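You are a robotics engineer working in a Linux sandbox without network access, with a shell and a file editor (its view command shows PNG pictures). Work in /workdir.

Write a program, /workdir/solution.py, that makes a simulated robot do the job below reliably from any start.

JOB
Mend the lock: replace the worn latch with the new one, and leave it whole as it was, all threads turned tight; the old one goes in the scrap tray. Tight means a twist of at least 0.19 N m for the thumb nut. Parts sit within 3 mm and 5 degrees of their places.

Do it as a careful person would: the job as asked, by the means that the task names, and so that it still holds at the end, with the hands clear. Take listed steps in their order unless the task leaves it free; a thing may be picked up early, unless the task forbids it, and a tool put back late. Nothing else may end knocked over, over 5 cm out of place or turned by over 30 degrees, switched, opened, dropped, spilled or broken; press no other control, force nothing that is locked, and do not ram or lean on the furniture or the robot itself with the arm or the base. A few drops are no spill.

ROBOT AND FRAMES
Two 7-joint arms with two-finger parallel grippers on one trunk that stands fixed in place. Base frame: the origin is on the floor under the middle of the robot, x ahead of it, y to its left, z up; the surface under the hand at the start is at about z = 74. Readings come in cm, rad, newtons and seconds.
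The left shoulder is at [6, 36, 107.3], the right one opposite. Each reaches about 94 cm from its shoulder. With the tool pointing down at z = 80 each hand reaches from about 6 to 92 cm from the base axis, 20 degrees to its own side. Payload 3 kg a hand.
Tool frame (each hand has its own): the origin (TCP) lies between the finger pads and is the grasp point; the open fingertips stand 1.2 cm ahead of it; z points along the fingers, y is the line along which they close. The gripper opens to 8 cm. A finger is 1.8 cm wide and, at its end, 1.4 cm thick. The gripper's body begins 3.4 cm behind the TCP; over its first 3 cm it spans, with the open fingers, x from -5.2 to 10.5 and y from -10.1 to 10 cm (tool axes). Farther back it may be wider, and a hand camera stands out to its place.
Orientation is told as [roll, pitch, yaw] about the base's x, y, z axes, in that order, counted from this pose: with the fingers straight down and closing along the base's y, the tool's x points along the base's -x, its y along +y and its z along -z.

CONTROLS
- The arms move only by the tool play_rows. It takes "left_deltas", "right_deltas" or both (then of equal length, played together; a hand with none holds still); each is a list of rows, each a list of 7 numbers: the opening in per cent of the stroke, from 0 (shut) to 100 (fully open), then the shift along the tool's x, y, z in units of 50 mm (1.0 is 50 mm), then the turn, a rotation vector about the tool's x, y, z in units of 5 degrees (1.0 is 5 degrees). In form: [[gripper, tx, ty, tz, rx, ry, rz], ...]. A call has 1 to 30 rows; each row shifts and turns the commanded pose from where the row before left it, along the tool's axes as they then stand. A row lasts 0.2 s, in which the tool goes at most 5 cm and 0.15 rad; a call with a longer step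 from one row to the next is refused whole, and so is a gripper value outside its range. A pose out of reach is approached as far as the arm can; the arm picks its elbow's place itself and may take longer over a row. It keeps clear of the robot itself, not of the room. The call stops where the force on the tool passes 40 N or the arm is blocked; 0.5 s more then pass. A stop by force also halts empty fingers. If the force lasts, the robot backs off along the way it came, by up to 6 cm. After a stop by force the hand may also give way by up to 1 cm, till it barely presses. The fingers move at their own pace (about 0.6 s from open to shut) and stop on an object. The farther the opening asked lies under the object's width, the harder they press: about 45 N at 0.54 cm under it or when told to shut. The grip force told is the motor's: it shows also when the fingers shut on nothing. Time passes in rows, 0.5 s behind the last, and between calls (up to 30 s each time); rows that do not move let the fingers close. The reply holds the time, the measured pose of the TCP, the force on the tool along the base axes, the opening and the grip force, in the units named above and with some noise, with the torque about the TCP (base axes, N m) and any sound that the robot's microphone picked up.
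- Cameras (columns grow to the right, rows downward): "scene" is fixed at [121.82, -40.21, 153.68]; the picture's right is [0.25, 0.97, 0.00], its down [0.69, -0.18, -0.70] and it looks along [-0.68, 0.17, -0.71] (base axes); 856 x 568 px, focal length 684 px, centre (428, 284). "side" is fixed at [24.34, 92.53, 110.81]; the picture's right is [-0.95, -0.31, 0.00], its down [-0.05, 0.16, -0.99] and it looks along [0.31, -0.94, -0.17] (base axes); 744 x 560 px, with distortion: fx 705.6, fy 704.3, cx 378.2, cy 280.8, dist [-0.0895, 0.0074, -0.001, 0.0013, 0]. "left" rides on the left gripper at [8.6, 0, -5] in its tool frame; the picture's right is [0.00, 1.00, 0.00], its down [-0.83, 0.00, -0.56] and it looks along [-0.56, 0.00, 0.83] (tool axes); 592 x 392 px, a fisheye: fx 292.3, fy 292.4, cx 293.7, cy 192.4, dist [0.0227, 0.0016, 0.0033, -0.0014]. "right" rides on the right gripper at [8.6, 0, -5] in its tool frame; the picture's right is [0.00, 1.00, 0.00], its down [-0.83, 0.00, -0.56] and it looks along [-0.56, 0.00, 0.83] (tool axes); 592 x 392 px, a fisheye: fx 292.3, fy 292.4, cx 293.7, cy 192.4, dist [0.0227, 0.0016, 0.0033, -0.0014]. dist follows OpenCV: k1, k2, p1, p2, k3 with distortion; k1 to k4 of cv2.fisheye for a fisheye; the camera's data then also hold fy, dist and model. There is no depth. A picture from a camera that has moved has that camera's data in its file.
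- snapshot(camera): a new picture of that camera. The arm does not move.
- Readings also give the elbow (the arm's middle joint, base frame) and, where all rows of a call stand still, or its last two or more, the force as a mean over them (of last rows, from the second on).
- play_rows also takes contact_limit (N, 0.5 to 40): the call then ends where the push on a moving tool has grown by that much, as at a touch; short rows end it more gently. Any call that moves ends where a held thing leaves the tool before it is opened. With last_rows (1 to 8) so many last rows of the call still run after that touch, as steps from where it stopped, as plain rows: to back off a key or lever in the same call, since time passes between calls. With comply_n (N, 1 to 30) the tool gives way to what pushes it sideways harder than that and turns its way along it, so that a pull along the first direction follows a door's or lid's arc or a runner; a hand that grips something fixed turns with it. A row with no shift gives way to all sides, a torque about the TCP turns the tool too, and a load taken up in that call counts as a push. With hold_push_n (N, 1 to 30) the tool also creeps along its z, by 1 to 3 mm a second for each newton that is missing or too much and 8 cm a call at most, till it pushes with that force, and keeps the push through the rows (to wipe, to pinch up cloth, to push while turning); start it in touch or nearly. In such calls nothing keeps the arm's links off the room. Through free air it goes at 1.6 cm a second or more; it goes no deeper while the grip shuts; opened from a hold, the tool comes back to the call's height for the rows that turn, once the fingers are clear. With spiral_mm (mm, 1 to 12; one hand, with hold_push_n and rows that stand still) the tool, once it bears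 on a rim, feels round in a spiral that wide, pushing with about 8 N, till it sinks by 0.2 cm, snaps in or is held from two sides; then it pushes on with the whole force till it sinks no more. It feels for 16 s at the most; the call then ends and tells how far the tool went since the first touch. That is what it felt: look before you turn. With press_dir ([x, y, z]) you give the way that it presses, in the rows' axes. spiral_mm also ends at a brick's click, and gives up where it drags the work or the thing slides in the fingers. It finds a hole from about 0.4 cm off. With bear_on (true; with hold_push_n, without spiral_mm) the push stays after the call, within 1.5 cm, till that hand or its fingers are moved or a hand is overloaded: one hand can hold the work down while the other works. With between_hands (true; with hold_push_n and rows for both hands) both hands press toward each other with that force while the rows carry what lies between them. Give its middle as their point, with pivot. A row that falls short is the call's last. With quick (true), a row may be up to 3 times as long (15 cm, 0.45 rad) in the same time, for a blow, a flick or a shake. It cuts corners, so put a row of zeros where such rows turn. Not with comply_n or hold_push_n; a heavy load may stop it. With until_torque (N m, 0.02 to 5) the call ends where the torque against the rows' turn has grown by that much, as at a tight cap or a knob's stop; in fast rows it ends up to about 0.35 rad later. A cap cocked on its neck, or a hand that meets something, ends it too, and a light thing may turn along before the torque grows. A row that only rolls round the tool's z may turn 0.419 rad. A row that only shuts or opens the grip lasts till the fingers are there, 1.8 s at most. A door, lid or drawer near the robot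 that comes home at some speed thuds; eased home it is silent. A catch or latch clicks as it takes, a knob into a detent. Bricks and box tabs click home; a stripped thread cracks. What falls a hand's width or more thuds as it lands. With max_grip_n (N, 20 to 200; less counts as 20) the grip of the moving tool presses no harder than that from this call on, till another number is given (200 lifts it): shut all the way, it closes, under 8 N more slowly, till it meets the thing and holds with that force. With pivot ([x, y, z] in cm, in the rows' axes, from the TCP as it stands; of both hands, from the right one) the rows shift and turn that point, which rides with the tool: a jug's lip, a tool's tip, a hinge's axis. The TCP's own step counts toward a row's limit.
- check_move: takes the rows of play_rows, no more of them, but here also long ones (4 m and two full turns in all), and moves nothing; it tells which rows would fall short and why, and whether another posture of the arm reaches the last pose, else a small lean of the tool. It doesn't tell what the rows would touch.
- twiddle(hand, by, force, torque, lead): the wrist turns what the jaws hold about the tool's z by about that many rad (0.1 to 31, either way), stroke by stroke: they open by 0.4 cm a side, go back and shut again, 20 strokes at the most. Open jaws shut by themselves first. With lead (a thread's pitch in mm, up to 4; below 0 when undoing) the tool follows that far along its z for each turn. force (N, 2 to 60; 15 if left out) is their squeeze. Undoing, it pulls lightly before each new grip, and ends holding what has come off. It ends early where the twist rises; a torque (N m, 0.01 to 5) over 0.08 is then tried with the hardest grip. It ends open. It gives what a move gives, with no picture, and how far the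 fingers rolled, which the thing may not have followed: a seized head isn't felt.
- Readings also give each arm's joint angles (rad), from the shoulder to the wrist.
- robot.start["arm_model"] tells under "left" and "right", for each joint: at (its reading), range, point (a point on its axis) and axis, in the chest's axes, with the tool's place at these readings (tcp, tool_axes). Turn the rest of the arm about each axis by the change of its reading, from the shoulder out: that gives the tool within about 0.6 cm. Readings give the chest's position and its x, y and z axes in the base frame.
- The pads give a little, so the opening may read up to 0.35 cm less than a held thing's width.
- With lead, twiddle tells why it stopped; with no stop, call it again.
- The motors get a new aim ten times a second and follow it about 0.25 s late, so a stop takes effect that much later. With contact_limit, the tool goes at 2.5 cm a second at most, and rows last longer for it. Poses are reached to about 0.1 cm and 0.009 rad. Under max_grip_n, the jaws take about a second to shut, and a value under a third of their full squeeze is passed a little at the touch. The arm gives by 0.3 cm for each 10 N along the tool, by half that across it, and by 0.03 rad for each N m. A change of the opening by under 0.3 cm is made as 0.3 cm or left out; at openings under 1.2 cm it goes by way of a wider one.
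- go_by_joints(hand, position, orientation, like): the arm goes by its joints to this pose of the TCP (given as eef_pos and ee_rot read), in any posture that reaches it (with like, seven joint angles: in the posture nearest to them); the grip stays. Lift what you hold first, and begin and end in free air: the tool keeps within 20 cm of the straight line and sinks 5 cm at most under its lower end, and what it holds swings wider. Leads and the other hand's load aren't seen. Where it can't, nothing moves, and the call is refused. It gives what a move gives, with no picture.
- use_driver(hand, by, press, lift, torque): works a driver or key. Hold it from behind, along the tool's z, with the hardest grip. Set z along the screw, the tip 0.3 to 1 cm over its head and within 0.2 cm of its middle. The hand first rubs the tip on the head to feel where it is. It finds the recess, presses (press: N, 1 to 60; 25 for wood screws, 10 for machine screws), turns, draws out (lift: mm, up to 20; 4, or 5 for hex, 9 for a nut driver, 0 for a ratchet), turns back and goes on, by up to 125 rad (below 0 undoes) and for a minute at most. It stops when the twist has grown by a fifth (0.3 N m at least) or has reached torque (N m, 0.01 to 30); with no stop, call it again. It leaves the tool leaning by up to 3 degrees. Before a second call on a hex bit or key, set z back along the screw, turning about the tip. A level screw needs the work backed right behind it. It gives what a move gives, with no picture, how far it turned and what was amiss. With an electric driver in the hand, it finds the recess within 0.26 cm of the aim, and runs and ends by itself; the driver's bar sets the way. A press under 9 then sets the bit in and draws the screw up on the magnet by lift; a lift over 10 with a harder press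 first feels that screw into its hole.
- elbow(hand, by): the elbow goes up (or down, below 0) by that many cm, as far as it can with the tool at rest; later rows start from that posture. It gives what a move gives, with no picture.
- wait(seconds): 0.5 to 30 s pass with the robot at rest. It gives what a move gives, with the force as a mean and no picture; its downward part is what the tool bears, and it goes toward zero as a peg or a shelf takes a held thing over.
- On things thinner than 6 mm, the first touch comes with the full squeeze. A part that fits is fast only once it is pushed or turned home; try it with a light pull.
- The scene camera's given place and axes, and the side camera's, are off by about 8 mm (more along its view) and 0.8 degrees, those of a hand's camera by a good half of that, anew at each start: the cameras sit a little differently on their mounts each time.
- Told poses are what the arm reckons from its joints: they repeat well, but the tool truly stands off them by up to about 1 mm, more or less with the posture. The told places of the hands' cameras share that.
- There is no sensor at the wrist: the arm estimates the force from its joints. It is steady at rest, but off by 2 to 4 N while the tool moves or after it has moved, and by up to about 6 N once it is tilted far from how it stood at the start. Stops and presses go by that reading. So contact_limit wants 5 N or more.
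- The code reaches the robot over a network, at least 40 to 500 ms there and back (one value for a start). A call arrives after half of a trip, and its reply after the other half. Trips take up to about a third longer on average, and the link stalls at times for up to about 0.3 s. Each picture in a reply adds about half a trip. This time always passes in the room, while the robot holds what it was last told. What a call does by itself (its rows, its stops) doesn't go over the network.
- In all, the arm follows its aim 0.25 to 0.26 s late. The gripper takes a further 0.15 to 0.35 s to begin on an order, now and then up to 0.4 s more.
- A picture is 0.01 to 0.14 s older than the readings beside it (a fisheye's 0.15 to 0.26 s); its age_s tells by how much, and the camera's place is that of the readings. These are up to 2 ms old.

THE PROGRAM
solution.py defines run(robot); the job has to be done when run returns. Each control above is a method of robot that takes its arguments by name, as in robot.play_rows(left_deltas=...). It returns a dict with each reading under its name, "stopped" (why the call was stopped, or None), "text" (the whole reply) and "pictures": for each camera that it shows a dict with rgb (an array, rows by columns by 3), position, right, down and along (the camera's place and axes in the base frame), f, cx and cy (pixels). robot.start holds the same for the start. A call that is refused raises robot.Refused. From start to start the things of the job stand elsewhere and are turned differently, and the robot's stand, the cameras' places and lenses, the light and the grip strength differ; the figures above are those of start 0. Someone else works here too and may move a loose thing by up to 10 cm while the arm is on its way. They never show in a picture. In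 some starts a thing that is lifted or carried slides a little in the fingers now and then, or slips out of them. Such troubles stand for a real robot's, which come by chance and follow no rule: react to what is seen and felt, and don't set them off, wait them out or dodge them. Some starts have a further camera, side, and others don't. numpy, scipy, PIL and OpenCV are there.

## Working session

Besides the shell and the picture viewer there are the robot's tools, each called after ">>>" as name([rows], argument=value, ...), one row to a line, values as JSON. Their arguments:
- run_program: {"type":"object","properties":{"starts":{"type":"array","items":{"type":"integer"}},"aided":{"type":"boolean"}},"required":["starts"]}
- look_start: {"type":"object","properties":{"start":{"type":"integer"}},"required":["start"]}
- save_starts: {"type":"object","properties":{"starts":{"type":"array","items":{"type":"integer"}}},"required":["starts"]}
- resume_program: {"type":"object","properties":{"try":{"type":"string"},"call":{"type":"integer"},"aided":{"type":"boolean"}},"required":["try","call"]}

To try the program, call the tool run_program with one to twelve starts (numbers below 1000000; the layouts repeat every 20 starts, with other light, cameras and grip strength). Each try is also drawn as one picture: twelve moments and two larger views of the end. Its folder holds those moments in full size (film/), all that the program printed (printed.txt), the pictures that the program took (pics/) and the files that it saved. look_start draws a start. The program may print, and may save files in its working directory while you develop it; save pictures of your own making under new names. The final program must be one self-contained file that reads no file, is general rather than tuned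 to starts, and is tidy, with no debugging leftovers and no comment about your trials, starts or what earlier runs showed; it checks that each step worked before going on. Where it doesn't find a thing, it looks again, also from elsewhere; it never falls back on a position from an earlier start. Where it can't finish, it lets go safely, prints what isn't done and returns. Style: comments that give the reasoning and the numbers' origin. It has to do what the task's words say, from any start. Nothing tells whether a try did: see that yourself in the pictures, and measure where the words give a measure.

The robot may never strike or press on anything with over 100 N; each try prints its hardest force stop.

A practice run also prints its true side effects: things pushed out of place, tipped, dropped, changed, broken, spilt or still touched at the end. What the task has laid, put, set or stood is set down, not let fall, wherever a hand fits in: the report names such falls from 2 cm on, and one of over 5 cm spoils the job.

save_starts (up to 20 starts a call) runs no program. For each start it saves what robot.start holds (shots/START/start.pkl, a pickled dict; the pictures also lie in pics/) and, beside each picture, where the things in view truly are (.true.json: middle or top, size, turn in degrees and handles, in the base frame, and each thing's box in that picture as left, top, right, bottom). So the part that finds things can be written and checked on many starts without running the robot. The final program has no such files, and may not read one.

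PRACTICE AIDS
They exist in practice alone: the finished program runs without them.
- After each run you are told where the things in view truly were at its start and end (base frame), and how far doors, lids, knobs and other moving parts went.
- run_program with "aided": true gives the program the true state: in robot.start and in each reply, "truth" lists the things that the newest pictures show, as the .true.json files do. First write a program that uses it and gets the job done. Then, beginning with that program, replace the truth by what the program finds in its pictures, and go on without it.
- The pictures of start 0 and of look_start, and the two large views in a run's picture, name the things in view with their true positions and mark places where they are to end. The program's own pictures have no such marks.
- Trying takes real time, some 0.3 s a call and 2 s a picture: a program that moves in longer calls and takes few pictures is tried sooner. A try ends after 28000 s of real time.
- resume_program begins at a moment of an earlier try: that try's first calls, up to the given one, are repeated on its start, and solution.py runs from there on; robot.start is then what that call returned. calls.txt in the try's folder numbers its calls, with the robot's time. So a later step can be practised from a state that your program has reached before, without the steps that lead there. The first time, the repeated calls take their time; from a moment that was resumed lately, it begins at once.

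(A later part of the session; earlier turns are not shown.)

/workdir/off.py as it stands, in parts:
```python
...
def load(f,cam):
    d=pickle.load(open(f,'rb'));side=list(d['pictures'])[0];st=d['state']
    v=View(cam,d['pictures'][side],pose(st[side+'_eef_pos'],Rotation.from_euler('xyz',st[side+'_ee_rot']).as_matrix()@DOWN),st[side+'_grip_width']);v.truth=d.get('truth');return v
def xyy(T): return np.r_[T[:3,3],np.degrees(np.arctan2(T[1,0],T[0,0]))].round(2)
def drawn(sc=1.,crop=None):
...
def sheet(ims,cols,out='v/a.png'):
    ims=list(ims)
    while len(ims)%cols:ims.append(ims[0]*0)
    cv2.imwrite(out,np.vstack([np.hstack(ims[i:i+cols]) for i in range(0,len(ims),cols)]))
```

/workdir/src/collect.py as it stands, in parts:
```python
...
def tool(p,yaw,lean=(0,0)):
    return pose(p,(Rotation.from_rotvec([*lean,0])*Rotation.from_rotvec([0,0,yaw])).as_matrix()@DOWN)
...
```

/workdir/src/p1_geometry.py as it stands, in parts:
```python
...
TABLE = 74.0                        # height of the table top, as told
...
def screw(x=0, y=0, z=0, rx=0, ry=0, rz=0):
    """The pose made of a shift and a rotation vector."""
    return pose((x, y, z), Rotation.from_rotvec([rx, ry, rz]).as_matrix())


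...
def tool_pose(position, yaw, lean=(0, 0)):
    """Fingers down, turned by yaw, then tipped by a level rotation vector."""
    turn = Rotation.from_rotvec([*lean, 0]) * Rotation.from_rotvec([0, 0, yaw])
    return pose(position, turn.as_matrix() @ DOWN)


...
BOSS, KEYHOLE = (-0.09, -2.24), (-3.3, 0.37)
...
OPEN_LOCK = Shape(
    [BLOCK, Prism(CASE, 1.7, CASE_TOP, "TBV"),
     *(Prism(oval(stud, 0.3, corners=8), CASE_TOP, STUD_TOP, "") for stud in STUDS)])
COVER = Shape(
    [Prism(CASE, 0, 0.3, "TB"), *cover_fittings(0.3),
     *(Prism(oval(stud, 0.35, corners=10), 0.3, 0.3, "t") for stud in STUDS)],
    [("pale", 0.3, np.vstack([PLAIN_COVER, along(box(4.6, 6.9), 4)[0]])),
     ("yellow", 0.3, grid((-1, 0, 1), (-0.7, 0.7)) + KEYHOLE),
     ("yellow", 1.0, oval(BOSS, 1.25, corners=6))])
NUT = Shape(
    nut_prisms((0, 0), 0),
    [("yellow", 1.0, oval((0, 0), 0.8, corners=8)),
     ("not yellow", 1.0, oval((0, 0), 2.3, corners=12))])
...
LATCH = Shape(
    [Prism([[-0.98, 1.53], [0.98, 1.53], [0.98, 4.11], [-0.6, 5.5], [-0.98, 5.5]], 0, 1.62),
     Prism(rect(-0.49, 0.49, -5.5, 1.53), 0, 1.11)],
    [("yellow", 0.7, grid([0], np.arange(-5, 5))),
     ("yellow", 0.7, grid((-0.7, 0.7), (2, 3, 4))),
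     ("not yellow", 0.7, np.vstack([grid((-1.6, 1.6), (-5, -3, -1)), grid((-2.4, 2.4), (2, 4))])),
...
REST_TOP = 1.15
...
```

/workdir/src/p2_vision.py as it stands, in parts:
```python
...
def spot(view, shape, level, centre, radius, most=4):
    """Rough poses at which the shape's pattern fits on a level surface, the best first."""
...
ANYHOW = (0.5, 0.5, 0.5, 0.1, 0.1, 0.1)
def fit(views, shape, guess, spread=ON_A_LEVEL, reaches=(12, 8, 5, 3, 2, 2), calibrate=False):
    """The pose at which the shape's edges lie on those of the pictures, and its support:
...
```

```bash
cd /workdir && cat mont.py && cat runs/012_start0/solution.py | tail -60 && cat runs/012_start0/printed.txt | cut -c1-250 | tail -60; ls runs/012_start0/pics runs/011_start0/pics
```

```text
import sys,pickle,cv2,numpy as np
def load(f):
    if f.endswith('.pkl'):
        d=pickle.load(open(f,'rb'));p=d['pictures'] if 'pictures' in d else {'x':d}
        return list(p.values())[0]['rgb'][:,:,::-1].copy()
    return cv2.imread(f)
out,cols,sc=sys.argv[1],int(sys.argv[2]),float(sys.argv[3])
ims=[]
for f in sys.argv[4:]:
    im=cv2.resize(load(f),None,fx=sc,fy=sc,interpolation=cv2.INTER_CUBIC if sc>=1 else cv2.INTER_AREA)
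    cv2.putText(im,'/'.join(f.split('/')[1:])[-36:],(5,18),0,.55,(0,255,255),1);ims.append(im)
H=max(i.shape[0] for i in ims);W=max(i.shape[1] for i in ims)
ims=[cv2.copyMakeBorder(i,0,H-i.shape[0],0,W-i.shape[1],0) for i in ims]
while len(ims)%cols:ims.append(ims[0]*0)
cv2.imwrite(out,np.vstack([np.hstack(ims[i:i+cols]) for i in range(0,len(ims),cols)]))
        return np.array(s.last[s.side+'_eef_pos'],float),rot(*s.last[s.side+'_ee_rot'])
    def rows(s,p1,R1,step=3.,ang=0.13,grip=None):
        p,R=s.pose();p1=np.array(p1,float)
        rv=Rot.from_matrix(R.T@R1).as_rotvec()
        n=max(1,int(np.ceil(max(np.linalg.norm(p1-p)/step,np.linalg.norm(rv)/ang))))
        if grip is not None:s.grip=grip
        out=[];Rk=R
        for k in range(n):
            out.append([s.grip,*(Rk.T@(p1-p)/n/5),*np.degrees(rv/n)/5]);Rk=Rk@Rot.from_rotvec(rv/n).as_matrix()
        return [[float(x) for x in r] for r in out]
    def play(s,rows,**k):
        for i in range(0,len(rows),30):
            s.last=s.r.play_rows(**{s.side+'_deltas':rows[i:i+30]},**k)
            if s.last['stopped']:print('STOP',s.last['stopped']);break
        return s.last
    def go(s,p,R=None,step=3.,grip=None,**k):
        if R is None:R=s.pose()[1]
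        return s.play(s.rows(p,R,step,grip=grip),**k)
    def jaws(s,g,n=1,**k):
        s.grip=g;return s.play([[g,0,0,0,0,0,0]]*n,**k)
    def snap(s,name=None,cam=None):
        r=s.r.snapshot(camera=cam or s.side);r["state"]={k:v for k,v in s.last.items() if k!="pictures"}
        if name: pickle.dump(r,open(name+'.pkl','wb'))
        return r['pictures'][cam or s.side]
    def show(s,t=''):
        L=s.last;print(t,L['time_s'],*[(k,L[s.side+'_'+k]) for k in('eef_pos','ee_rot','force','ft_torque','grip_width','gripper_force')],L['stopped'])
def tr(r,n='thumb'): print('   truth',[(t['name'],t['centre'],t['yaw'],t.get('tilt')) for t in r.get('truth',[]) if n in t['name'] and 'centre' in t])
def extra(r):
    print('   >>',[l for l in r['text'].split('\n') if not l.startswith(('left','chest','right','time'))])
def brief(a,t='',truth=None):
    L=a.last;s=a.side
    x=''
    if truth:
        x=[(q['centre'],q['yaw'],q.get('tilt')) for q in a.r.snapshot(camera='scene').get('truth',[]) if truth in q['name'] and 'centre' in q]
    print(t,L['time_s'],L[s+'_eef_pos'],L[s+'_ee_rot'],'F',L.get(s+'_mean force',L[s+'_force']),'T',L[s+'_ft_torque'],'w',L[s+'_grip_width'],L[s+'_gripper_force'],(L['stopped'] or '')[:60],x)
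def spin(a,ang,dz=0,step=.4,tail=0,**k):
    n=max(1,int(np.ceil(abs(ang)/step)))
    return a.play([[a.grip,0,0,dz/5/n,0,0,ang/n/np.radians(5)]]*n+[[a.grip,0,0,0,0,0,0]]*tail,**k)
def settle(a,p,R):
    for i in range(3):
        a.go(p,R)
        if np.linalg.norm(a.pose()[0]-p)<.03:break
def run(robot):
    a=Arm(robot,'right');a.grip=30
    Y=np.pi/2
    # finger length: touch the table
    a.go([52,-14,85],rot(yaw=Y));a.go([52,-14,76.5]);a.go([52,-14,74],step=.15,contact_limit=5);brief(a,'table');a.snap('f0');a.go([52,-14,85])
    a.jaws(0);a.snap('f1');a.jaws(20);brief(a,'20');a.snap('f2')
    a.go([66.2,-19.4,84],rot(yaw=Y),grip=20);settle(a,[66.2,-19.4,81],rot(yaw=Y));a.snap('c0');a.go([66.2,-19.4,77.6],step=.3,contact_limit=6);brief(a,'at','worn');a.snap('c1')
    a.jaws(0,max_grip_n=200);brief(a,'grip','worn');a.snap('c2')
    a.go([66.2,-19.4,80],step=.2,contact_limit=15);brief(a,'lift','worn')
    a.go([66.2,-19.4,85],step=1);a.last=robot.wait(seconds=.5);brief(a,'up','worn');a.snap('c3')
    a.last=robot.wait(seconds=10);brief(a,'up','worn');a.snap('c4')
    a.go([66,-2,85],step=2);a.go([66,-2,77]);a.go([66,-2,74.5],step=.2,contact_limit=6);brief(a,'down','worn');a.jaws(40);a.go([66,-2,85]);a.snap('c5');brief(a,'left','worn')
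    a.grip=100
    a.go([69,-19,84],rot());a.snap('d1');a.go([66,-15,83],rot(yaw=1.57));a.snap('d2');a.go([66,-21,83],rot(yaw=-1.5));a.snap('d3')
    a.go([64,-19,85],rot(yaw=1));a.go([62,-19,84],rot(yaw=3.14));a.snap('d5');a.go([64,-19,85],rot(yaw=1.57))
    for i,y in enumerate((-.8,.77,2.34)):
        a.go([52.2,-5.3,85]);a.go(np.array([52.2,-5.3,81])+rot(yaw=y)[:,0]*-3,rot(yaw=y));a.snap(f'n{i}')
    a.go([52.2,-5.3,85])
STOP stopped in row 11 (right hand): the force on the tool changed by as much as was asked; the commanded pose now lies on the row's line, as far along as the tool got
table 319.1 [51.95, -13.97, 75.26] [0.0, 0.0, 1.567] F [0.5, 0.6, 1.7] T [-0.17, 0.15, 0.07] w 2.39 0.0 stopped in row 11 (right hand): the force on the tool change 
20 323.4 [52.03, -13.97, 84.94] [0.0, 0.0, 1.567] F [0.06, 0.71, 0.05] T [-0.31, 0.01, -0.21] w 1.6 0.1  
at 331.8 [66.31, -19.4, 77.53] [0.005, 0.002, 1.569] F [1.8, -0.1, 1.2] T [-0.07, 0.23, -0.11] w 1.6 0.1  [([66.2, -17.8, 77.0], -90.0, 0)]
grip 333.2 [66.29, -19.41, 77.54] [0.005, 0.0, 1.569] F [0.82, -0.08, 1.3] T [-0.17, 0.28, -0.01] w 0.95 45.0  [([66.2, -17.8, 77.1], -90.0, 0)]
lift 336.9 [66.16, -19.37, 80.05] [0.005, 0.002, 1.569] F [1.9, 1.3, -0.4] T [-0.33, 0.28, -0.06] w 0.95 45.0  [([66.1, -17.8, 79.5], -90.0, 0)]
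up 339.9 [66.21, -19.44, 84.99] [0.005, 0.002, 1.569] F [1.23, 0.0, -1.12] T [-0.22, 0.14, -0.12] w 0.95 45.5  [([66.2, -17.8, 84.5], -90.0, 0)]
up 351.0 [66.21, -19.44, 85.0] [0.005, 0.002, 1.569] F [1.29, -0.02, -1.19] T [-0.22, 0.14, -0.1] w 0.95 44.8  [([66.2, -17.8, 84.5], -90.0, 0)]
STOP stopped in row 12 (right hand): the force on the tool changed by as much as was asked; the commanded pose now lies on the row's line, as far along as the tool got
down 358.4 [66.11, -1.93, 75.34] [0.005, 0.002, 1.569] F [-0.4, 0.8, -0.5] T [-0.26, 0.09, 0.04] w 0.95 45.2 stopped in row 12 (right hand): the force on the tool change [([66.1, -0.3, 74.9], -90.0, 0)]
left 361.3 [65.91, -2.06, 84.96] [0.005, 0.002, 1.569] F [1.1, 1.3, -0.4] T [-0.34, 0.13, -0.12] w 3.14 0.1  [([66.1, -0.3, 74.8], -90.0, 0)]
runs/011_start0/pics:
200_right.json
200_right.png
202_scene.json
202_scene.png
203_right.json
203_right.png
205_scene.json
205_scene.png
208_scene.json
208_scene.png
209_right.json
209_right.png
212_scene.json
212_scene.png
213_right.json
213_right.png
215_scene.json
215_scene.png
218_right.json
218_right.png
219_scene.json
219_scene.png
221_right.json
221_right.png
223_right.json
223_right.png
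225_right.json
225_right.png
227_right.json
227_right.png
229_right.json
229_right.png
233_right.json
233_right.png

runs/012_start0/pics:
241_right.json
241_right.png
245_right.json
245_right.png
247_right.json
247_right.png
252_right.json
252_right.png
254_scene.json
254_scene.png
255_right.json
255_right.png
257_scene.json
257_scene.png
258_right.json
258_right.png
260_scene.json
260_scene.png
263_scene.json
263_scene.png
264_right.json
264_right.png
266_scene.json
266_scene.png
267_right.json
267_right.png
271_scene.json
271_scene.png
274_right.json
274_right.png
275_scene.json
275_scene.png
277_right.json
277_right.png
279_right.json
279_right.png
281_right.json
281_right.png
285_right.json
285_right.png
289_right.json
289_right.png
292_right.json
292_right.png
295_right.json
295_right.png
```

```bash
cd /workdir && python3 -c "
import pickle,cv2,numpy as np
ims=[]
for f in ['011_start0/d0','011_start0/d1','011_start0/d2','011_start0/d3','011_start0/d4','011_start0/d5','012_start0/d1','012_start0/d2','012_start0/d3','012_start0/d5','012_start0/f0','012_start0/f1','012_start0/f2','012_start0/n0','012_start0/n1']:
    d=pickle.load(open('runs/'+f+'.pkl','rb'));p=list(d['pictures'].values())[0]
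    im=(np.sqrt(p['rgb'][:,:,::-1]/255)*255).astype(np.uint8).copy();cv2.putText(im,f,(5,20),0,.6,(0,255,0),2);ims.append(im)
    print(f,d.keys() if f.endswith('d0') else '',d.get('right_eef_pos'),d.get('right_ee_rot'),d.get('state',{}).get('right_eef_pos'))
cv2.imwrite('v/a.png',np.vstack([np.hstack(ims[i:i+3]) for i in range(0,15,3)]))
"
```

```text
011_start0/d0 dict_keys(['stopped', 'text', 'taken', 'truth', 'pictures', 'state']) None None [65.94, -21.0, 89.94]
011_start0/d1  None None [68.99, -18.95, 84.11]
011_start0/d2  None None [66.02, -15.0, 82.89]
011_start0/d3  None None [66.01, -21.04, 82.89]
011_start0/d4  None None [66.01, -14.13, 82.0]
011_start0/d5  None None [61.99, -19.09, 84.03]
012_start0/d1  None None [69.05, -18.93, 84.12]
012_start0/d2  None None [65.92, -15.05, 82.84]
012_start0/d3  None None [66.03, -21.0, 83.19]
012_start0/d5  None None [62.02, -18.95, 83.95]
012_start0/f0  None None [51.95, -13.97, 75.26]
012_start0/f1  None None [52.03, -13.97, 84.94]
012_start0/f2  None None [52.03, -13.97, 84.94]
012_start0/n0  None None [54.31, -7.42, 80.95]
012_start0/n1  None None [54.38, -3.17, 80.97]
```

View /workdir/v/a.png

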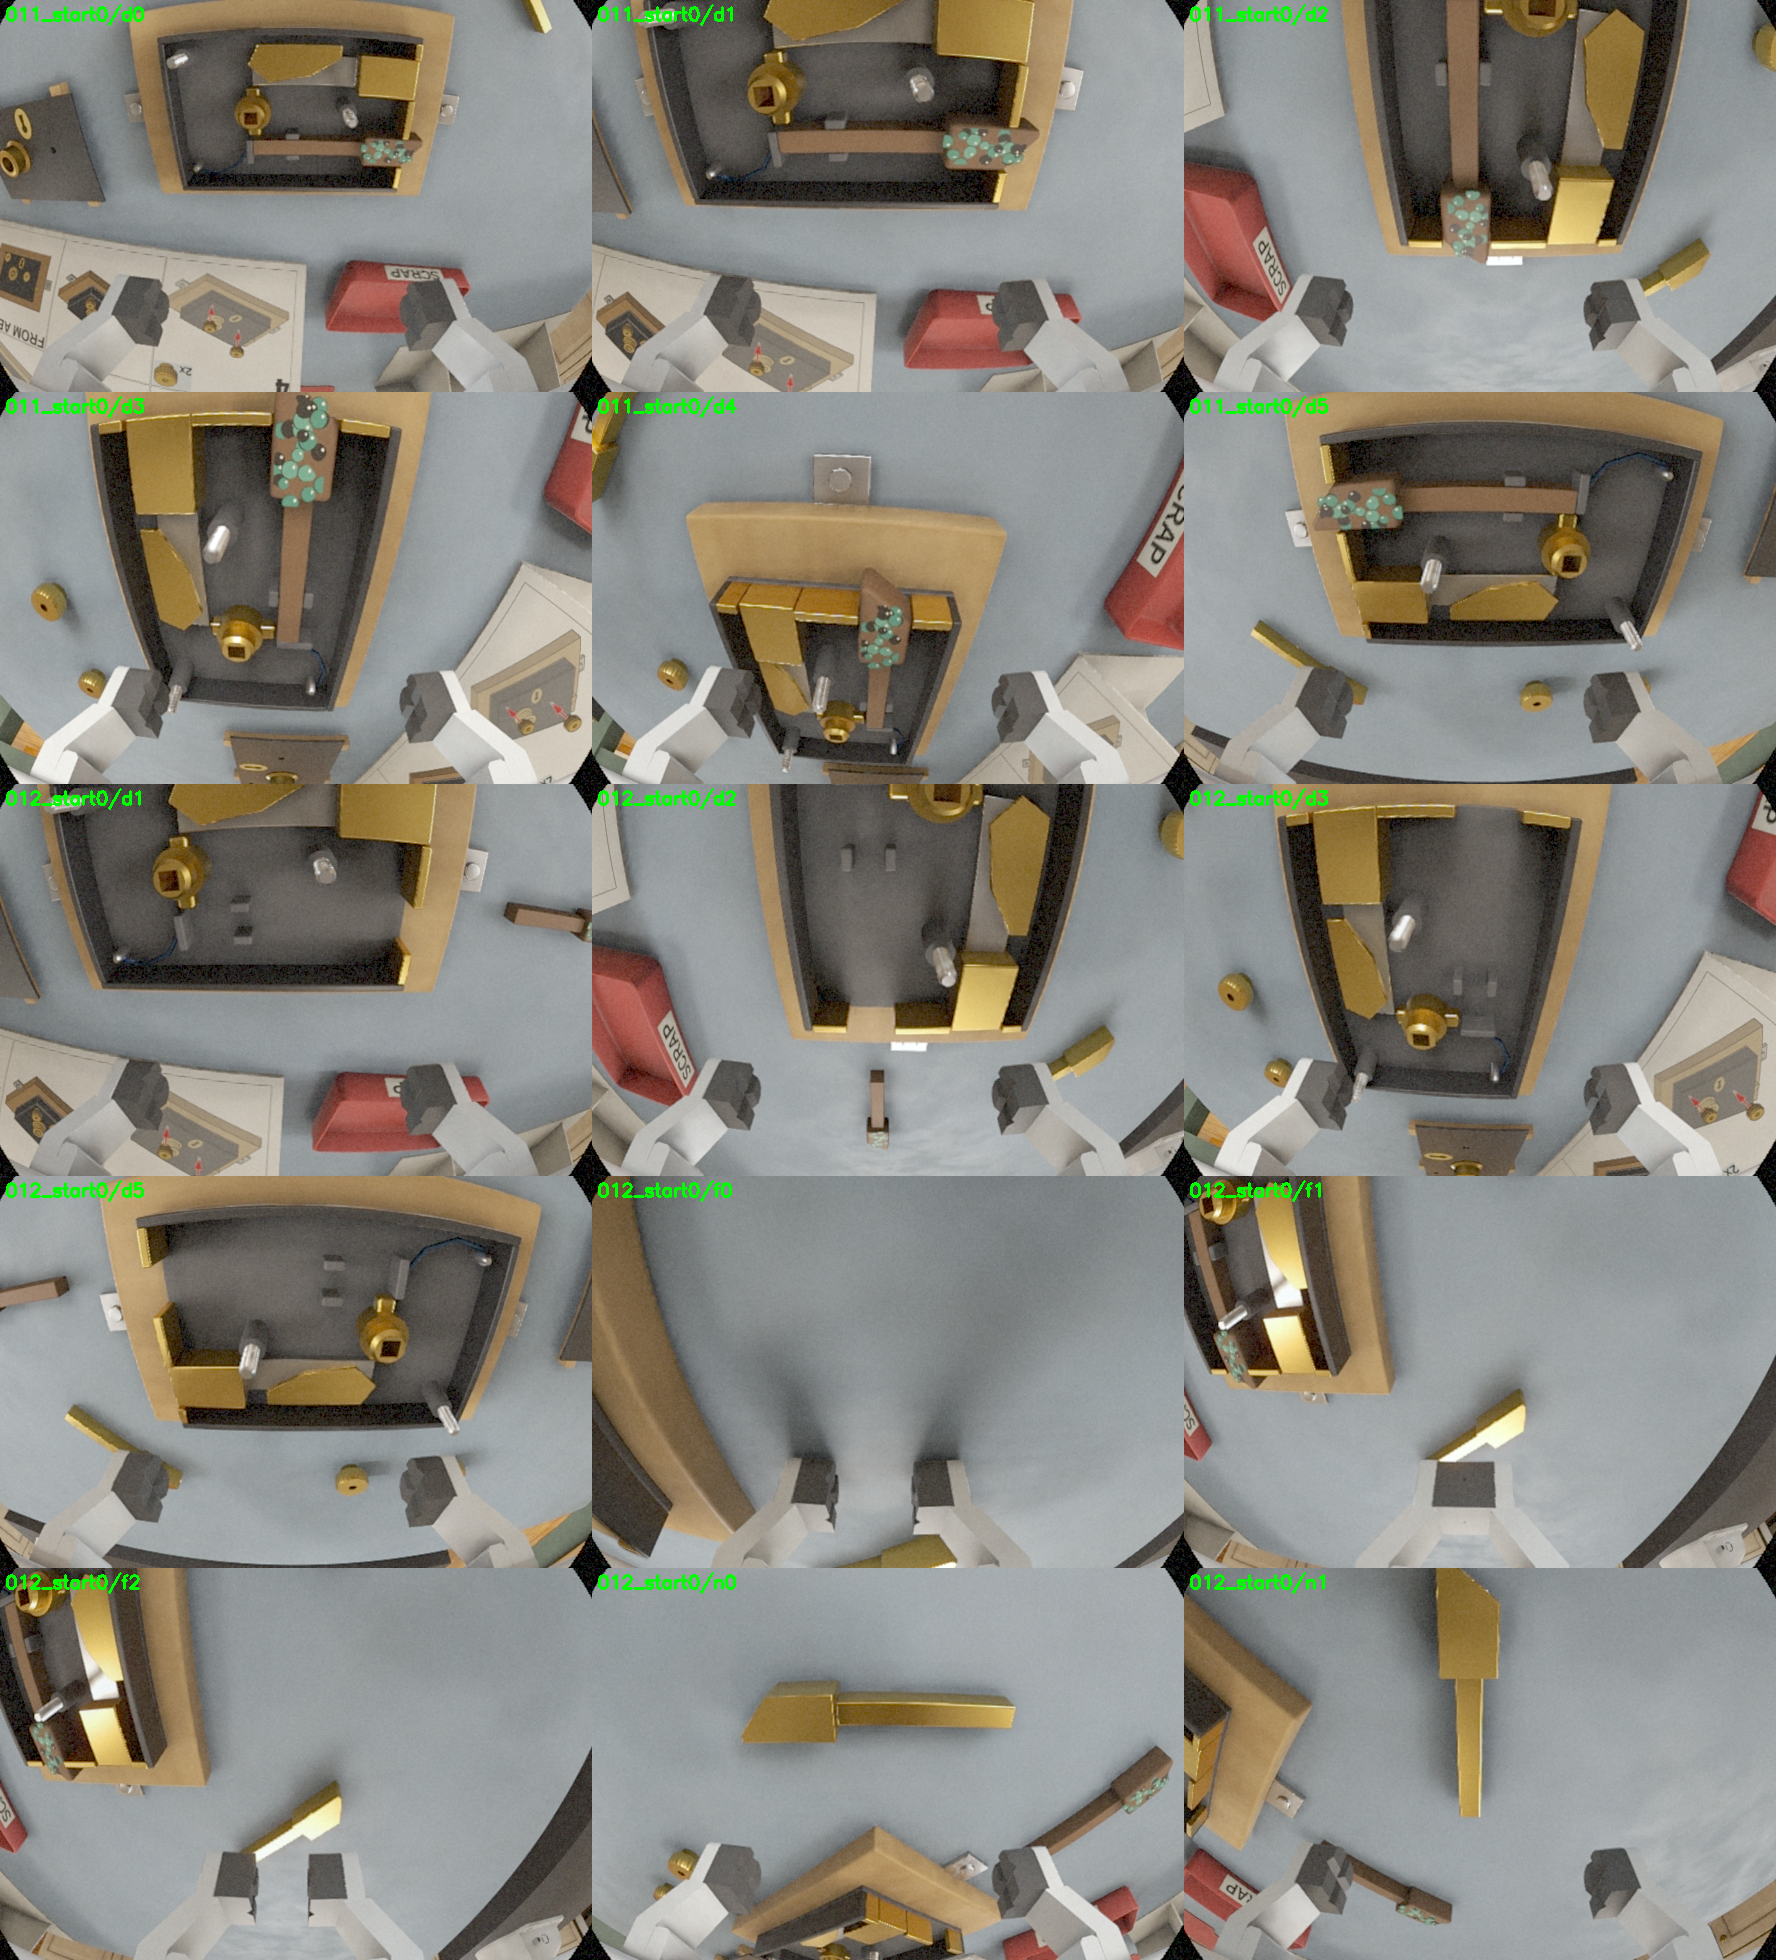

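```bash
cd /workdir && python3 -c "
import pickle,cv2,numpy as np
ims=[]
for f in ['011_start0/c0','011_start0/c1','011_start0/c2','011_start0/c3','011_start0/c4','012_start0/c0','012_start0/c1','012_start0/c2','012_start0/c3']:
    d=pickle.load(open('runs/'+f+'.pkl','rb'));p=list(d['pictures'].values())[0]
    im=(np.sqrt(p['rgb'][:,:,::-1]/255)*255).astype(np.uint8).copy();cv2.putText(im,f,(5,20),0,.6,(0,255,0),2);ims.append(im)
    print(f,d.get('state',{}).get('right_eef_pos'),d['state']['right_grip_width'])
cv2.imwrite('v/b.png',np.vstack([np.hstack(ims[i:i+3]) for i in range(0,9,3)]))
"; ls runs/00[3-9]*/*.pkl runs/010*/*.pkl
```

```text
011_start0/c0 [63.97, -23.22, 79.84] 4.8
011_start0/c1 [63.97, -23.22, 79.86] 2.88
011_start0/c2 [63.95, -23.27, 85.99] 2.88
011_start0/c3 [67.06, -47.94, 78.05] 2.88
011_start0/c4 [67.05, -47.81, 87.96] 5.58
012_start0/c0 [66.15, -19.4, 80.97] 1.6
012_start0/c1 [66.31, -19.4, 77.53] 1.6
012_start0/c2 [66.29, -19.41, 77.54] 0.95
012_start0/c3 [66.21, -19.44, 84.99] 0.95
runs/003_start0/a0.pkl
runs/003_start0/a1.pkl
runs/003_start0/a10.pkl
runs/003_start0/a2.pkl
runs/003_start0/a3.pkl
runs/003_start0/a4.pkl
runs/003_start0/a5.pkl
runs/003_start0/a6.pkl
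runs/003_start0/a7.pkl
runs/003_start0/a8.pkl
runs/003_start0/a9.pkl
runs/004_start0/b0.pkl
runs/004_start0/b1.pkl
runs/004_start0/c0.pkl
runs/004_start0/c1.pkl
runs/004_start0/c2.pkl
runs/004_start0/c3.pkl
runs/004_start0/c4.pkl
runs/004_start0/c5.pkl
runs/004_start0/d0.pkl
runs/005_start0/c0.pkl
runs/005_start0/d0.pkl
runs/005_start0/d1.pkl
runs/005_start0/d2.pkl
runs/005_start0/d3.pkl
runs/005_start0/e0.pkl
runs/006_start0/c0.pkl
runs/006_start0/c1.pkl
runs/006_start0/c2.pkl
runs/006_start0/c3.pkl
runs/008_start0/c0.pkl
runs/008_start0/c1.pkl
runs/010_start0/c0.pkl
runs/010_start0/c1.pkl
runs/010_start0/c2.pkl
```

View /workdir/v/b.png

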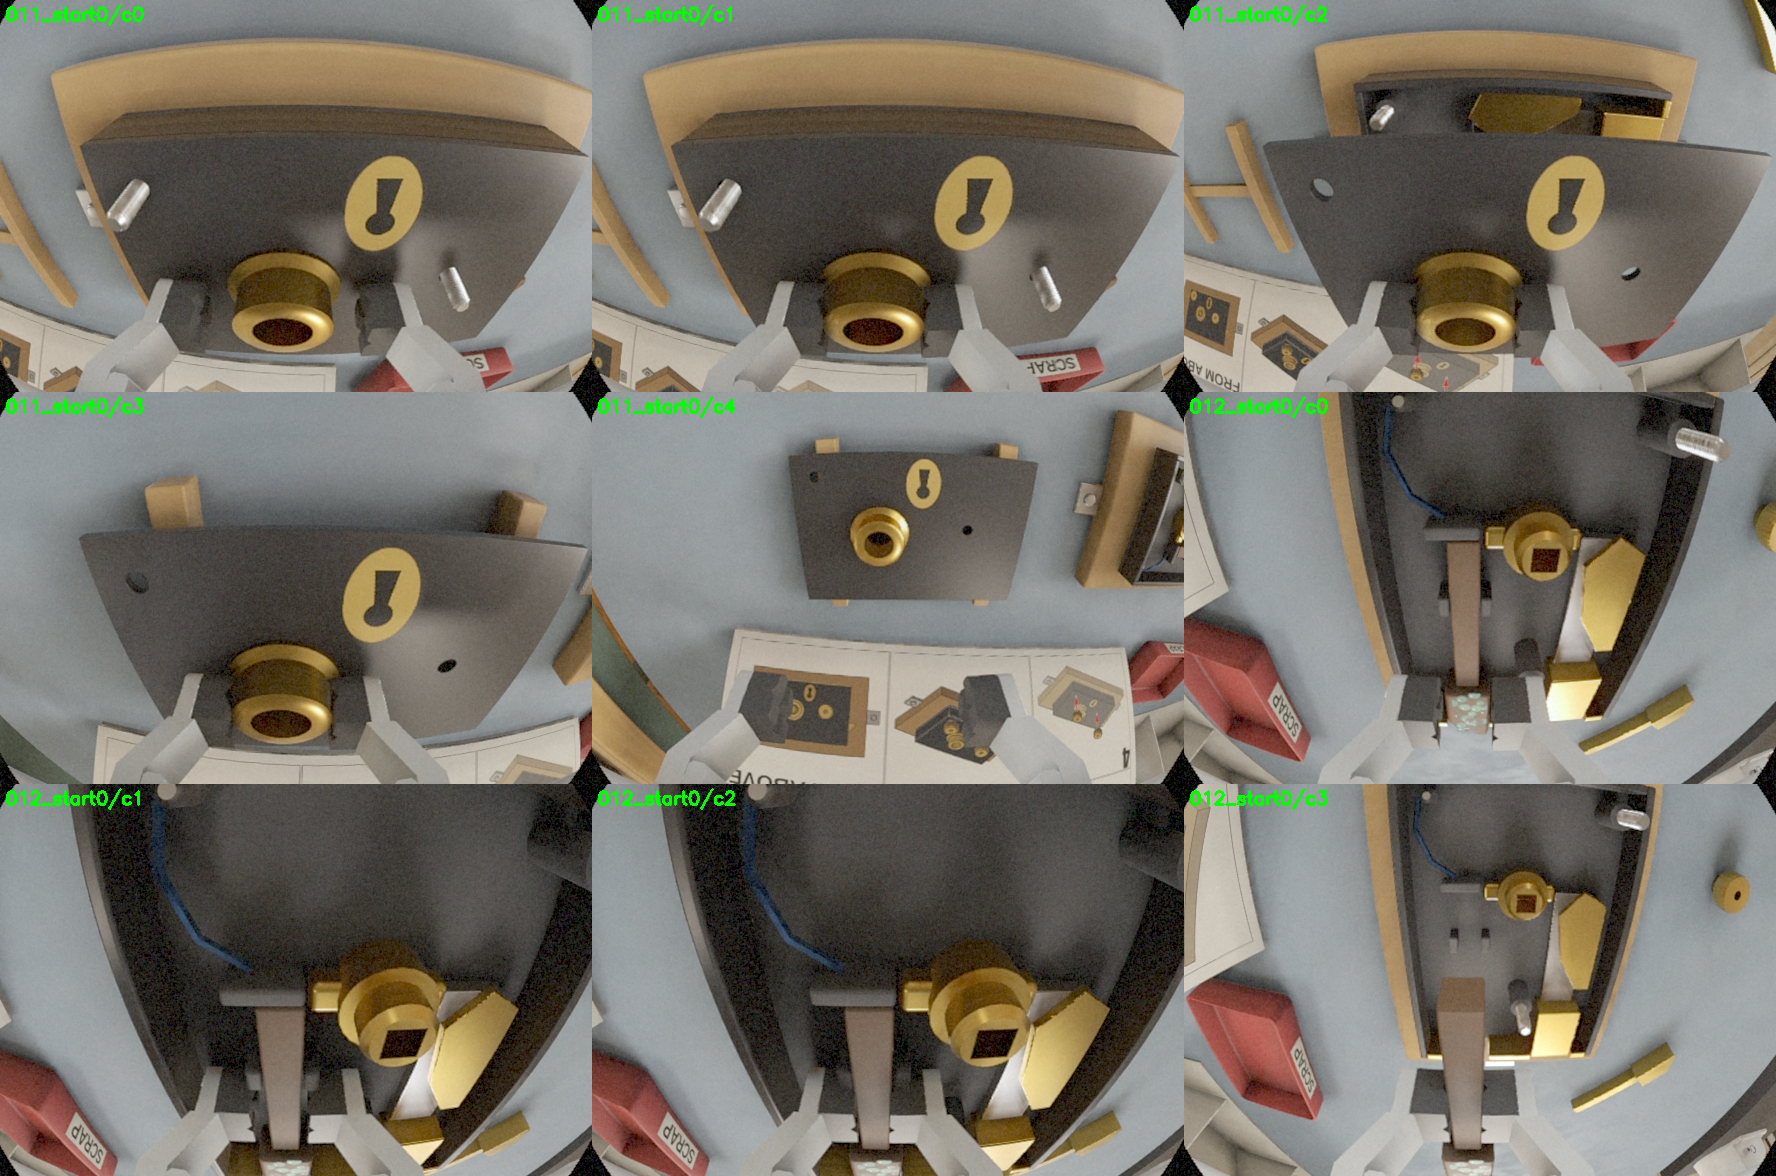

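```bash
cd /workdir && cat > t4.py <<'E'
from off import *
cam=pickle.load(open('runs/013_start0/r_cam.pk','rb'))
L=screw(64,-21,74)
ims=[]
def rep(n,T,g,ref):
    D=inv(ref)@T;print(n,D[:3,3].round(2),np.degrees(Rotation.from_matrix(D[:3,:3]).as_rotvec()).round(2),'%.2f'%g);ims.extend(drawn(1))
for n in ['011_start0/d0','011_start0/d1','011_start0/d2','011_start0/d3','012_start0/d5','012_start0/c0','012_start0/c3','011_start0/c2']:
    v=load('runs/'+n+'.pkl',cam);T,g=fit([v],OPEN_LOCK,L,reaches=(6,4,3,2,2));rep(n+' open',T,g,L)
for n in ['011_start0/c0','011_start0/c1','011_start0/c2','011_start0/c3']:
    v=load('runs/'+n+'.pkl',cam);G=v.tool@inv(tool_pose((*BOSS,1.9),0));T,g=fit([v],COVER,G,ANYHOW);rep(n+' cover',T,g,G);print(xyy(T))
v=load('runs/011_start0/c4.pkl',cam)
for q,sc in spot(v,COVER,TABLE+REST_TOP,(67,-45),14): T,g=fit([v],COVER,q);print(xyy(q),sc,xyy(T),g)
ims+=drawn(1)
for n in ['012_start0/c2','012_start0/c3']:
    v=load('runs/'+n+'.pkl',cam);G=v.tool@inv(tool_pose((0,-1.6,1.35),np.pi/2));T,g=fit([v],LATCH,G,(.03,.5,.3,.1,.01,.01));rep(n+' latch',T,g,G);print(xyy(T))
sheet(ims,3)
for n in ['011_start0/d3','011_start0/d5','012_start0/c3','012_start0/n0']:
    v=load('runs/'+n+'.pkl',cam);print(n,[t['centre'] for t in v.truth if 'nut' in t['name']])
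    for q,sc in spot(v,NUT,TABLE,(52,-21),14): T,g=fit([v],NUT,q);print(xyy(q),sc,xyy(T),g)
out=[]
for n in ['012_start0/d1','012_start0/d2','012_start0/n0','012_start0/n1','012_start0/c5','011_start0/d1']:
    v=load('runs/'+n+'.pkl',cam);c=v.colours;out.append(np.uint8(np.dstack([c['table']*.4+c['pale'],c['yellow']+c['pale'],c['yellow']+c['red']+c['pale']]).clip(0,1)*255))
sheet(out,3,'v/b.png')
E
python3 t4.py
```

```text
011_start0/d0 open [ 0.03  0.02 -0.03] [ 0.    0.02 -0.18] 0.90
011_start0/d1 open [0.04 0.07 0.  ] [-0.03  0.01 -0.17] 0.84
011_start0/d2 open [-0.02  0.07 -0.01] [-0.01  0.05 -0.23] 0.86
011_start0/d3 open [ 0.04 -0.01 -0.04] [-0.04  0.03 -0.03] 0.83
012_start0/d5 open [ 0.07 -0.01 -0.  ] [-0.04 -0.01 -0.1 ] 0.85
012_start0/c0 open [ 0.03 -0.17 -0.02] [ 0.02  0.02 -0.14] 0.97
012_start0/c3 open [ 0.03 -0.18 -0.01] [ 0.03  0.02 -0.16] 0.90
011_start0/c2 open [ 0.03  0.04 -0.01] [-0.01 -0.03 -0.03] 0.56
011_start0/c0 cover [-0.1   0.04  0.09] [-0.03  0.03 -0.03] 0.88
[ 63.97 -20.94  78.02  -0.26]
011_start0/c1 cover [-0.09 -0.    0.07] [-0.05  0.06 -0.05] 0.82
[ 63.98 -20.99  78.03  -0.28]
011_start0/c2 cover [-0.1  -0.    0.07] [-0.17  0.03 -0.09] 0.89
[ 63.95 -21.03  84.16  -0.26]
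011_start0/c3 cover [-0.1  -0.    0.07] [-0.15  0.05 -0.05] 0.92
[ 67.07 -45.7   76.22  -0.22]
[ 67.   -45.75  75.15   0.  ] 0.9373811 [ 66.99 -45.66  75.13  -0.26] 0.9659090909090909
[ 80.   -52.25  75.15 132.  ] 0.5939221 [ 80.03 -51.8   75.15 122.84] 0.205761316872428
[  61.75  -33.25   75.15 -132.  ] 0.46566138 [  61.63  -32.94   75.15 -131.36] 0.23671497584541062
[  66.25  -32.5    75.15 -156.  ] 0.43781146 [  66.35  -32.69   75.15 -157.5 ] 0.21374045801526717
012_start0/c2 latch [-0.   -0.08  0.12] [ 0.32 -0.04 -0.12] 0.73
[ 66.28 -17.89  76.31  -0.22]
012_start0/c3 latch [-0.01  0.03  0.09] [-0.37 -0.03 -0.13] 0.80
[ 66.2  -17.81  83.72  -0.23]
011_start0/d3 [[50.0, -24.0, 74.9], [50.0, -33.0, 74.9]]
[ 49.75 -24.25  74.     0.  ] 0.9417593 [ 50.   -24.06  74.    -0.23] 0.9523809523809523
[ 63.75 -25.75  74.     0.  ] 0.8146038 [ 63.54 -25.85  74.    -0.07] 0.39655172413793105
[ 59.75 -23.75  74.     0.  ] 0.7819586 [ 60.25 -23.14  74.    -0.1 ] 0.29310344827586204
[ 59.75 -20.5   74.     0.  ] 0.73391604 [ 59.78 -20.6   74.     0.01] 0.3137254901960784
011_start0/d5 [[50.0, -24.0, 74.9], [50.0, -33.0, 74.9]]
[ 49.5  -24.25  74.     0.  ] 0.99367446 [ 49.93 -23.99  74.    -0.25] 0.953125
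[ 62.75 -24.25  74.     0.  ] 0.9139865 [ 62.69 -24.13  74.    -0.05] 0.47058823529411764
[ 51.   -23.75  74.     0.  ] 0.81647116 [ 49.94 -23.99  74.    -0.22] 0.953125
[ 65.75 -16.5   74.     0.  ] 0.7747617 [ 65.77 -16.45  74.     0.14] 0.32
012_start0/c3 [[50.0, -24.0, 74.9], [50.0, -33.0, 74.9]]
[ 49.5 -24.   74.    0. ] 1.0 [ 49.95 -23.98  74.    -0.15] 0.9166666666666666
[ 63.75 -23.    74.     0.  ] 1.0 [ 63.77 -23.    74.     0.18] 0.54
[ 59.75 -21.75  74.     0.  ] 0.8332796 [ 60.16 -21.35  74.     0.2 ] 0.22
[ 59.5  -18.25  74.     0.  ] 0.8050402 [ 59.43 -18.27  74.    -0.03] 0.35294117647058826
012_start0/n0 [[50.0, -24.0, 74.9], [50.0, -33.0, 74.9]]
[49.75 -8.   74.    0.  ] 0.9166667 [49.8  -7.81 74.    0.29] 0.27450980392156865
[ 57.5 -11.   74.    0. ] 0.6666667 [ 57.88 -11.37  74.     0.07] 0.2833333333333333
[ 64.   -24.75  74.     0.  ] 0.66154456 [ 64.61 -24.48  74.     0.07] 0.3333333333333333
[ 59.   -28.25  74.     0.  ] 0.64856243 [ 58.67 -28.29  74.     0.05] 0.2857142857142857
```

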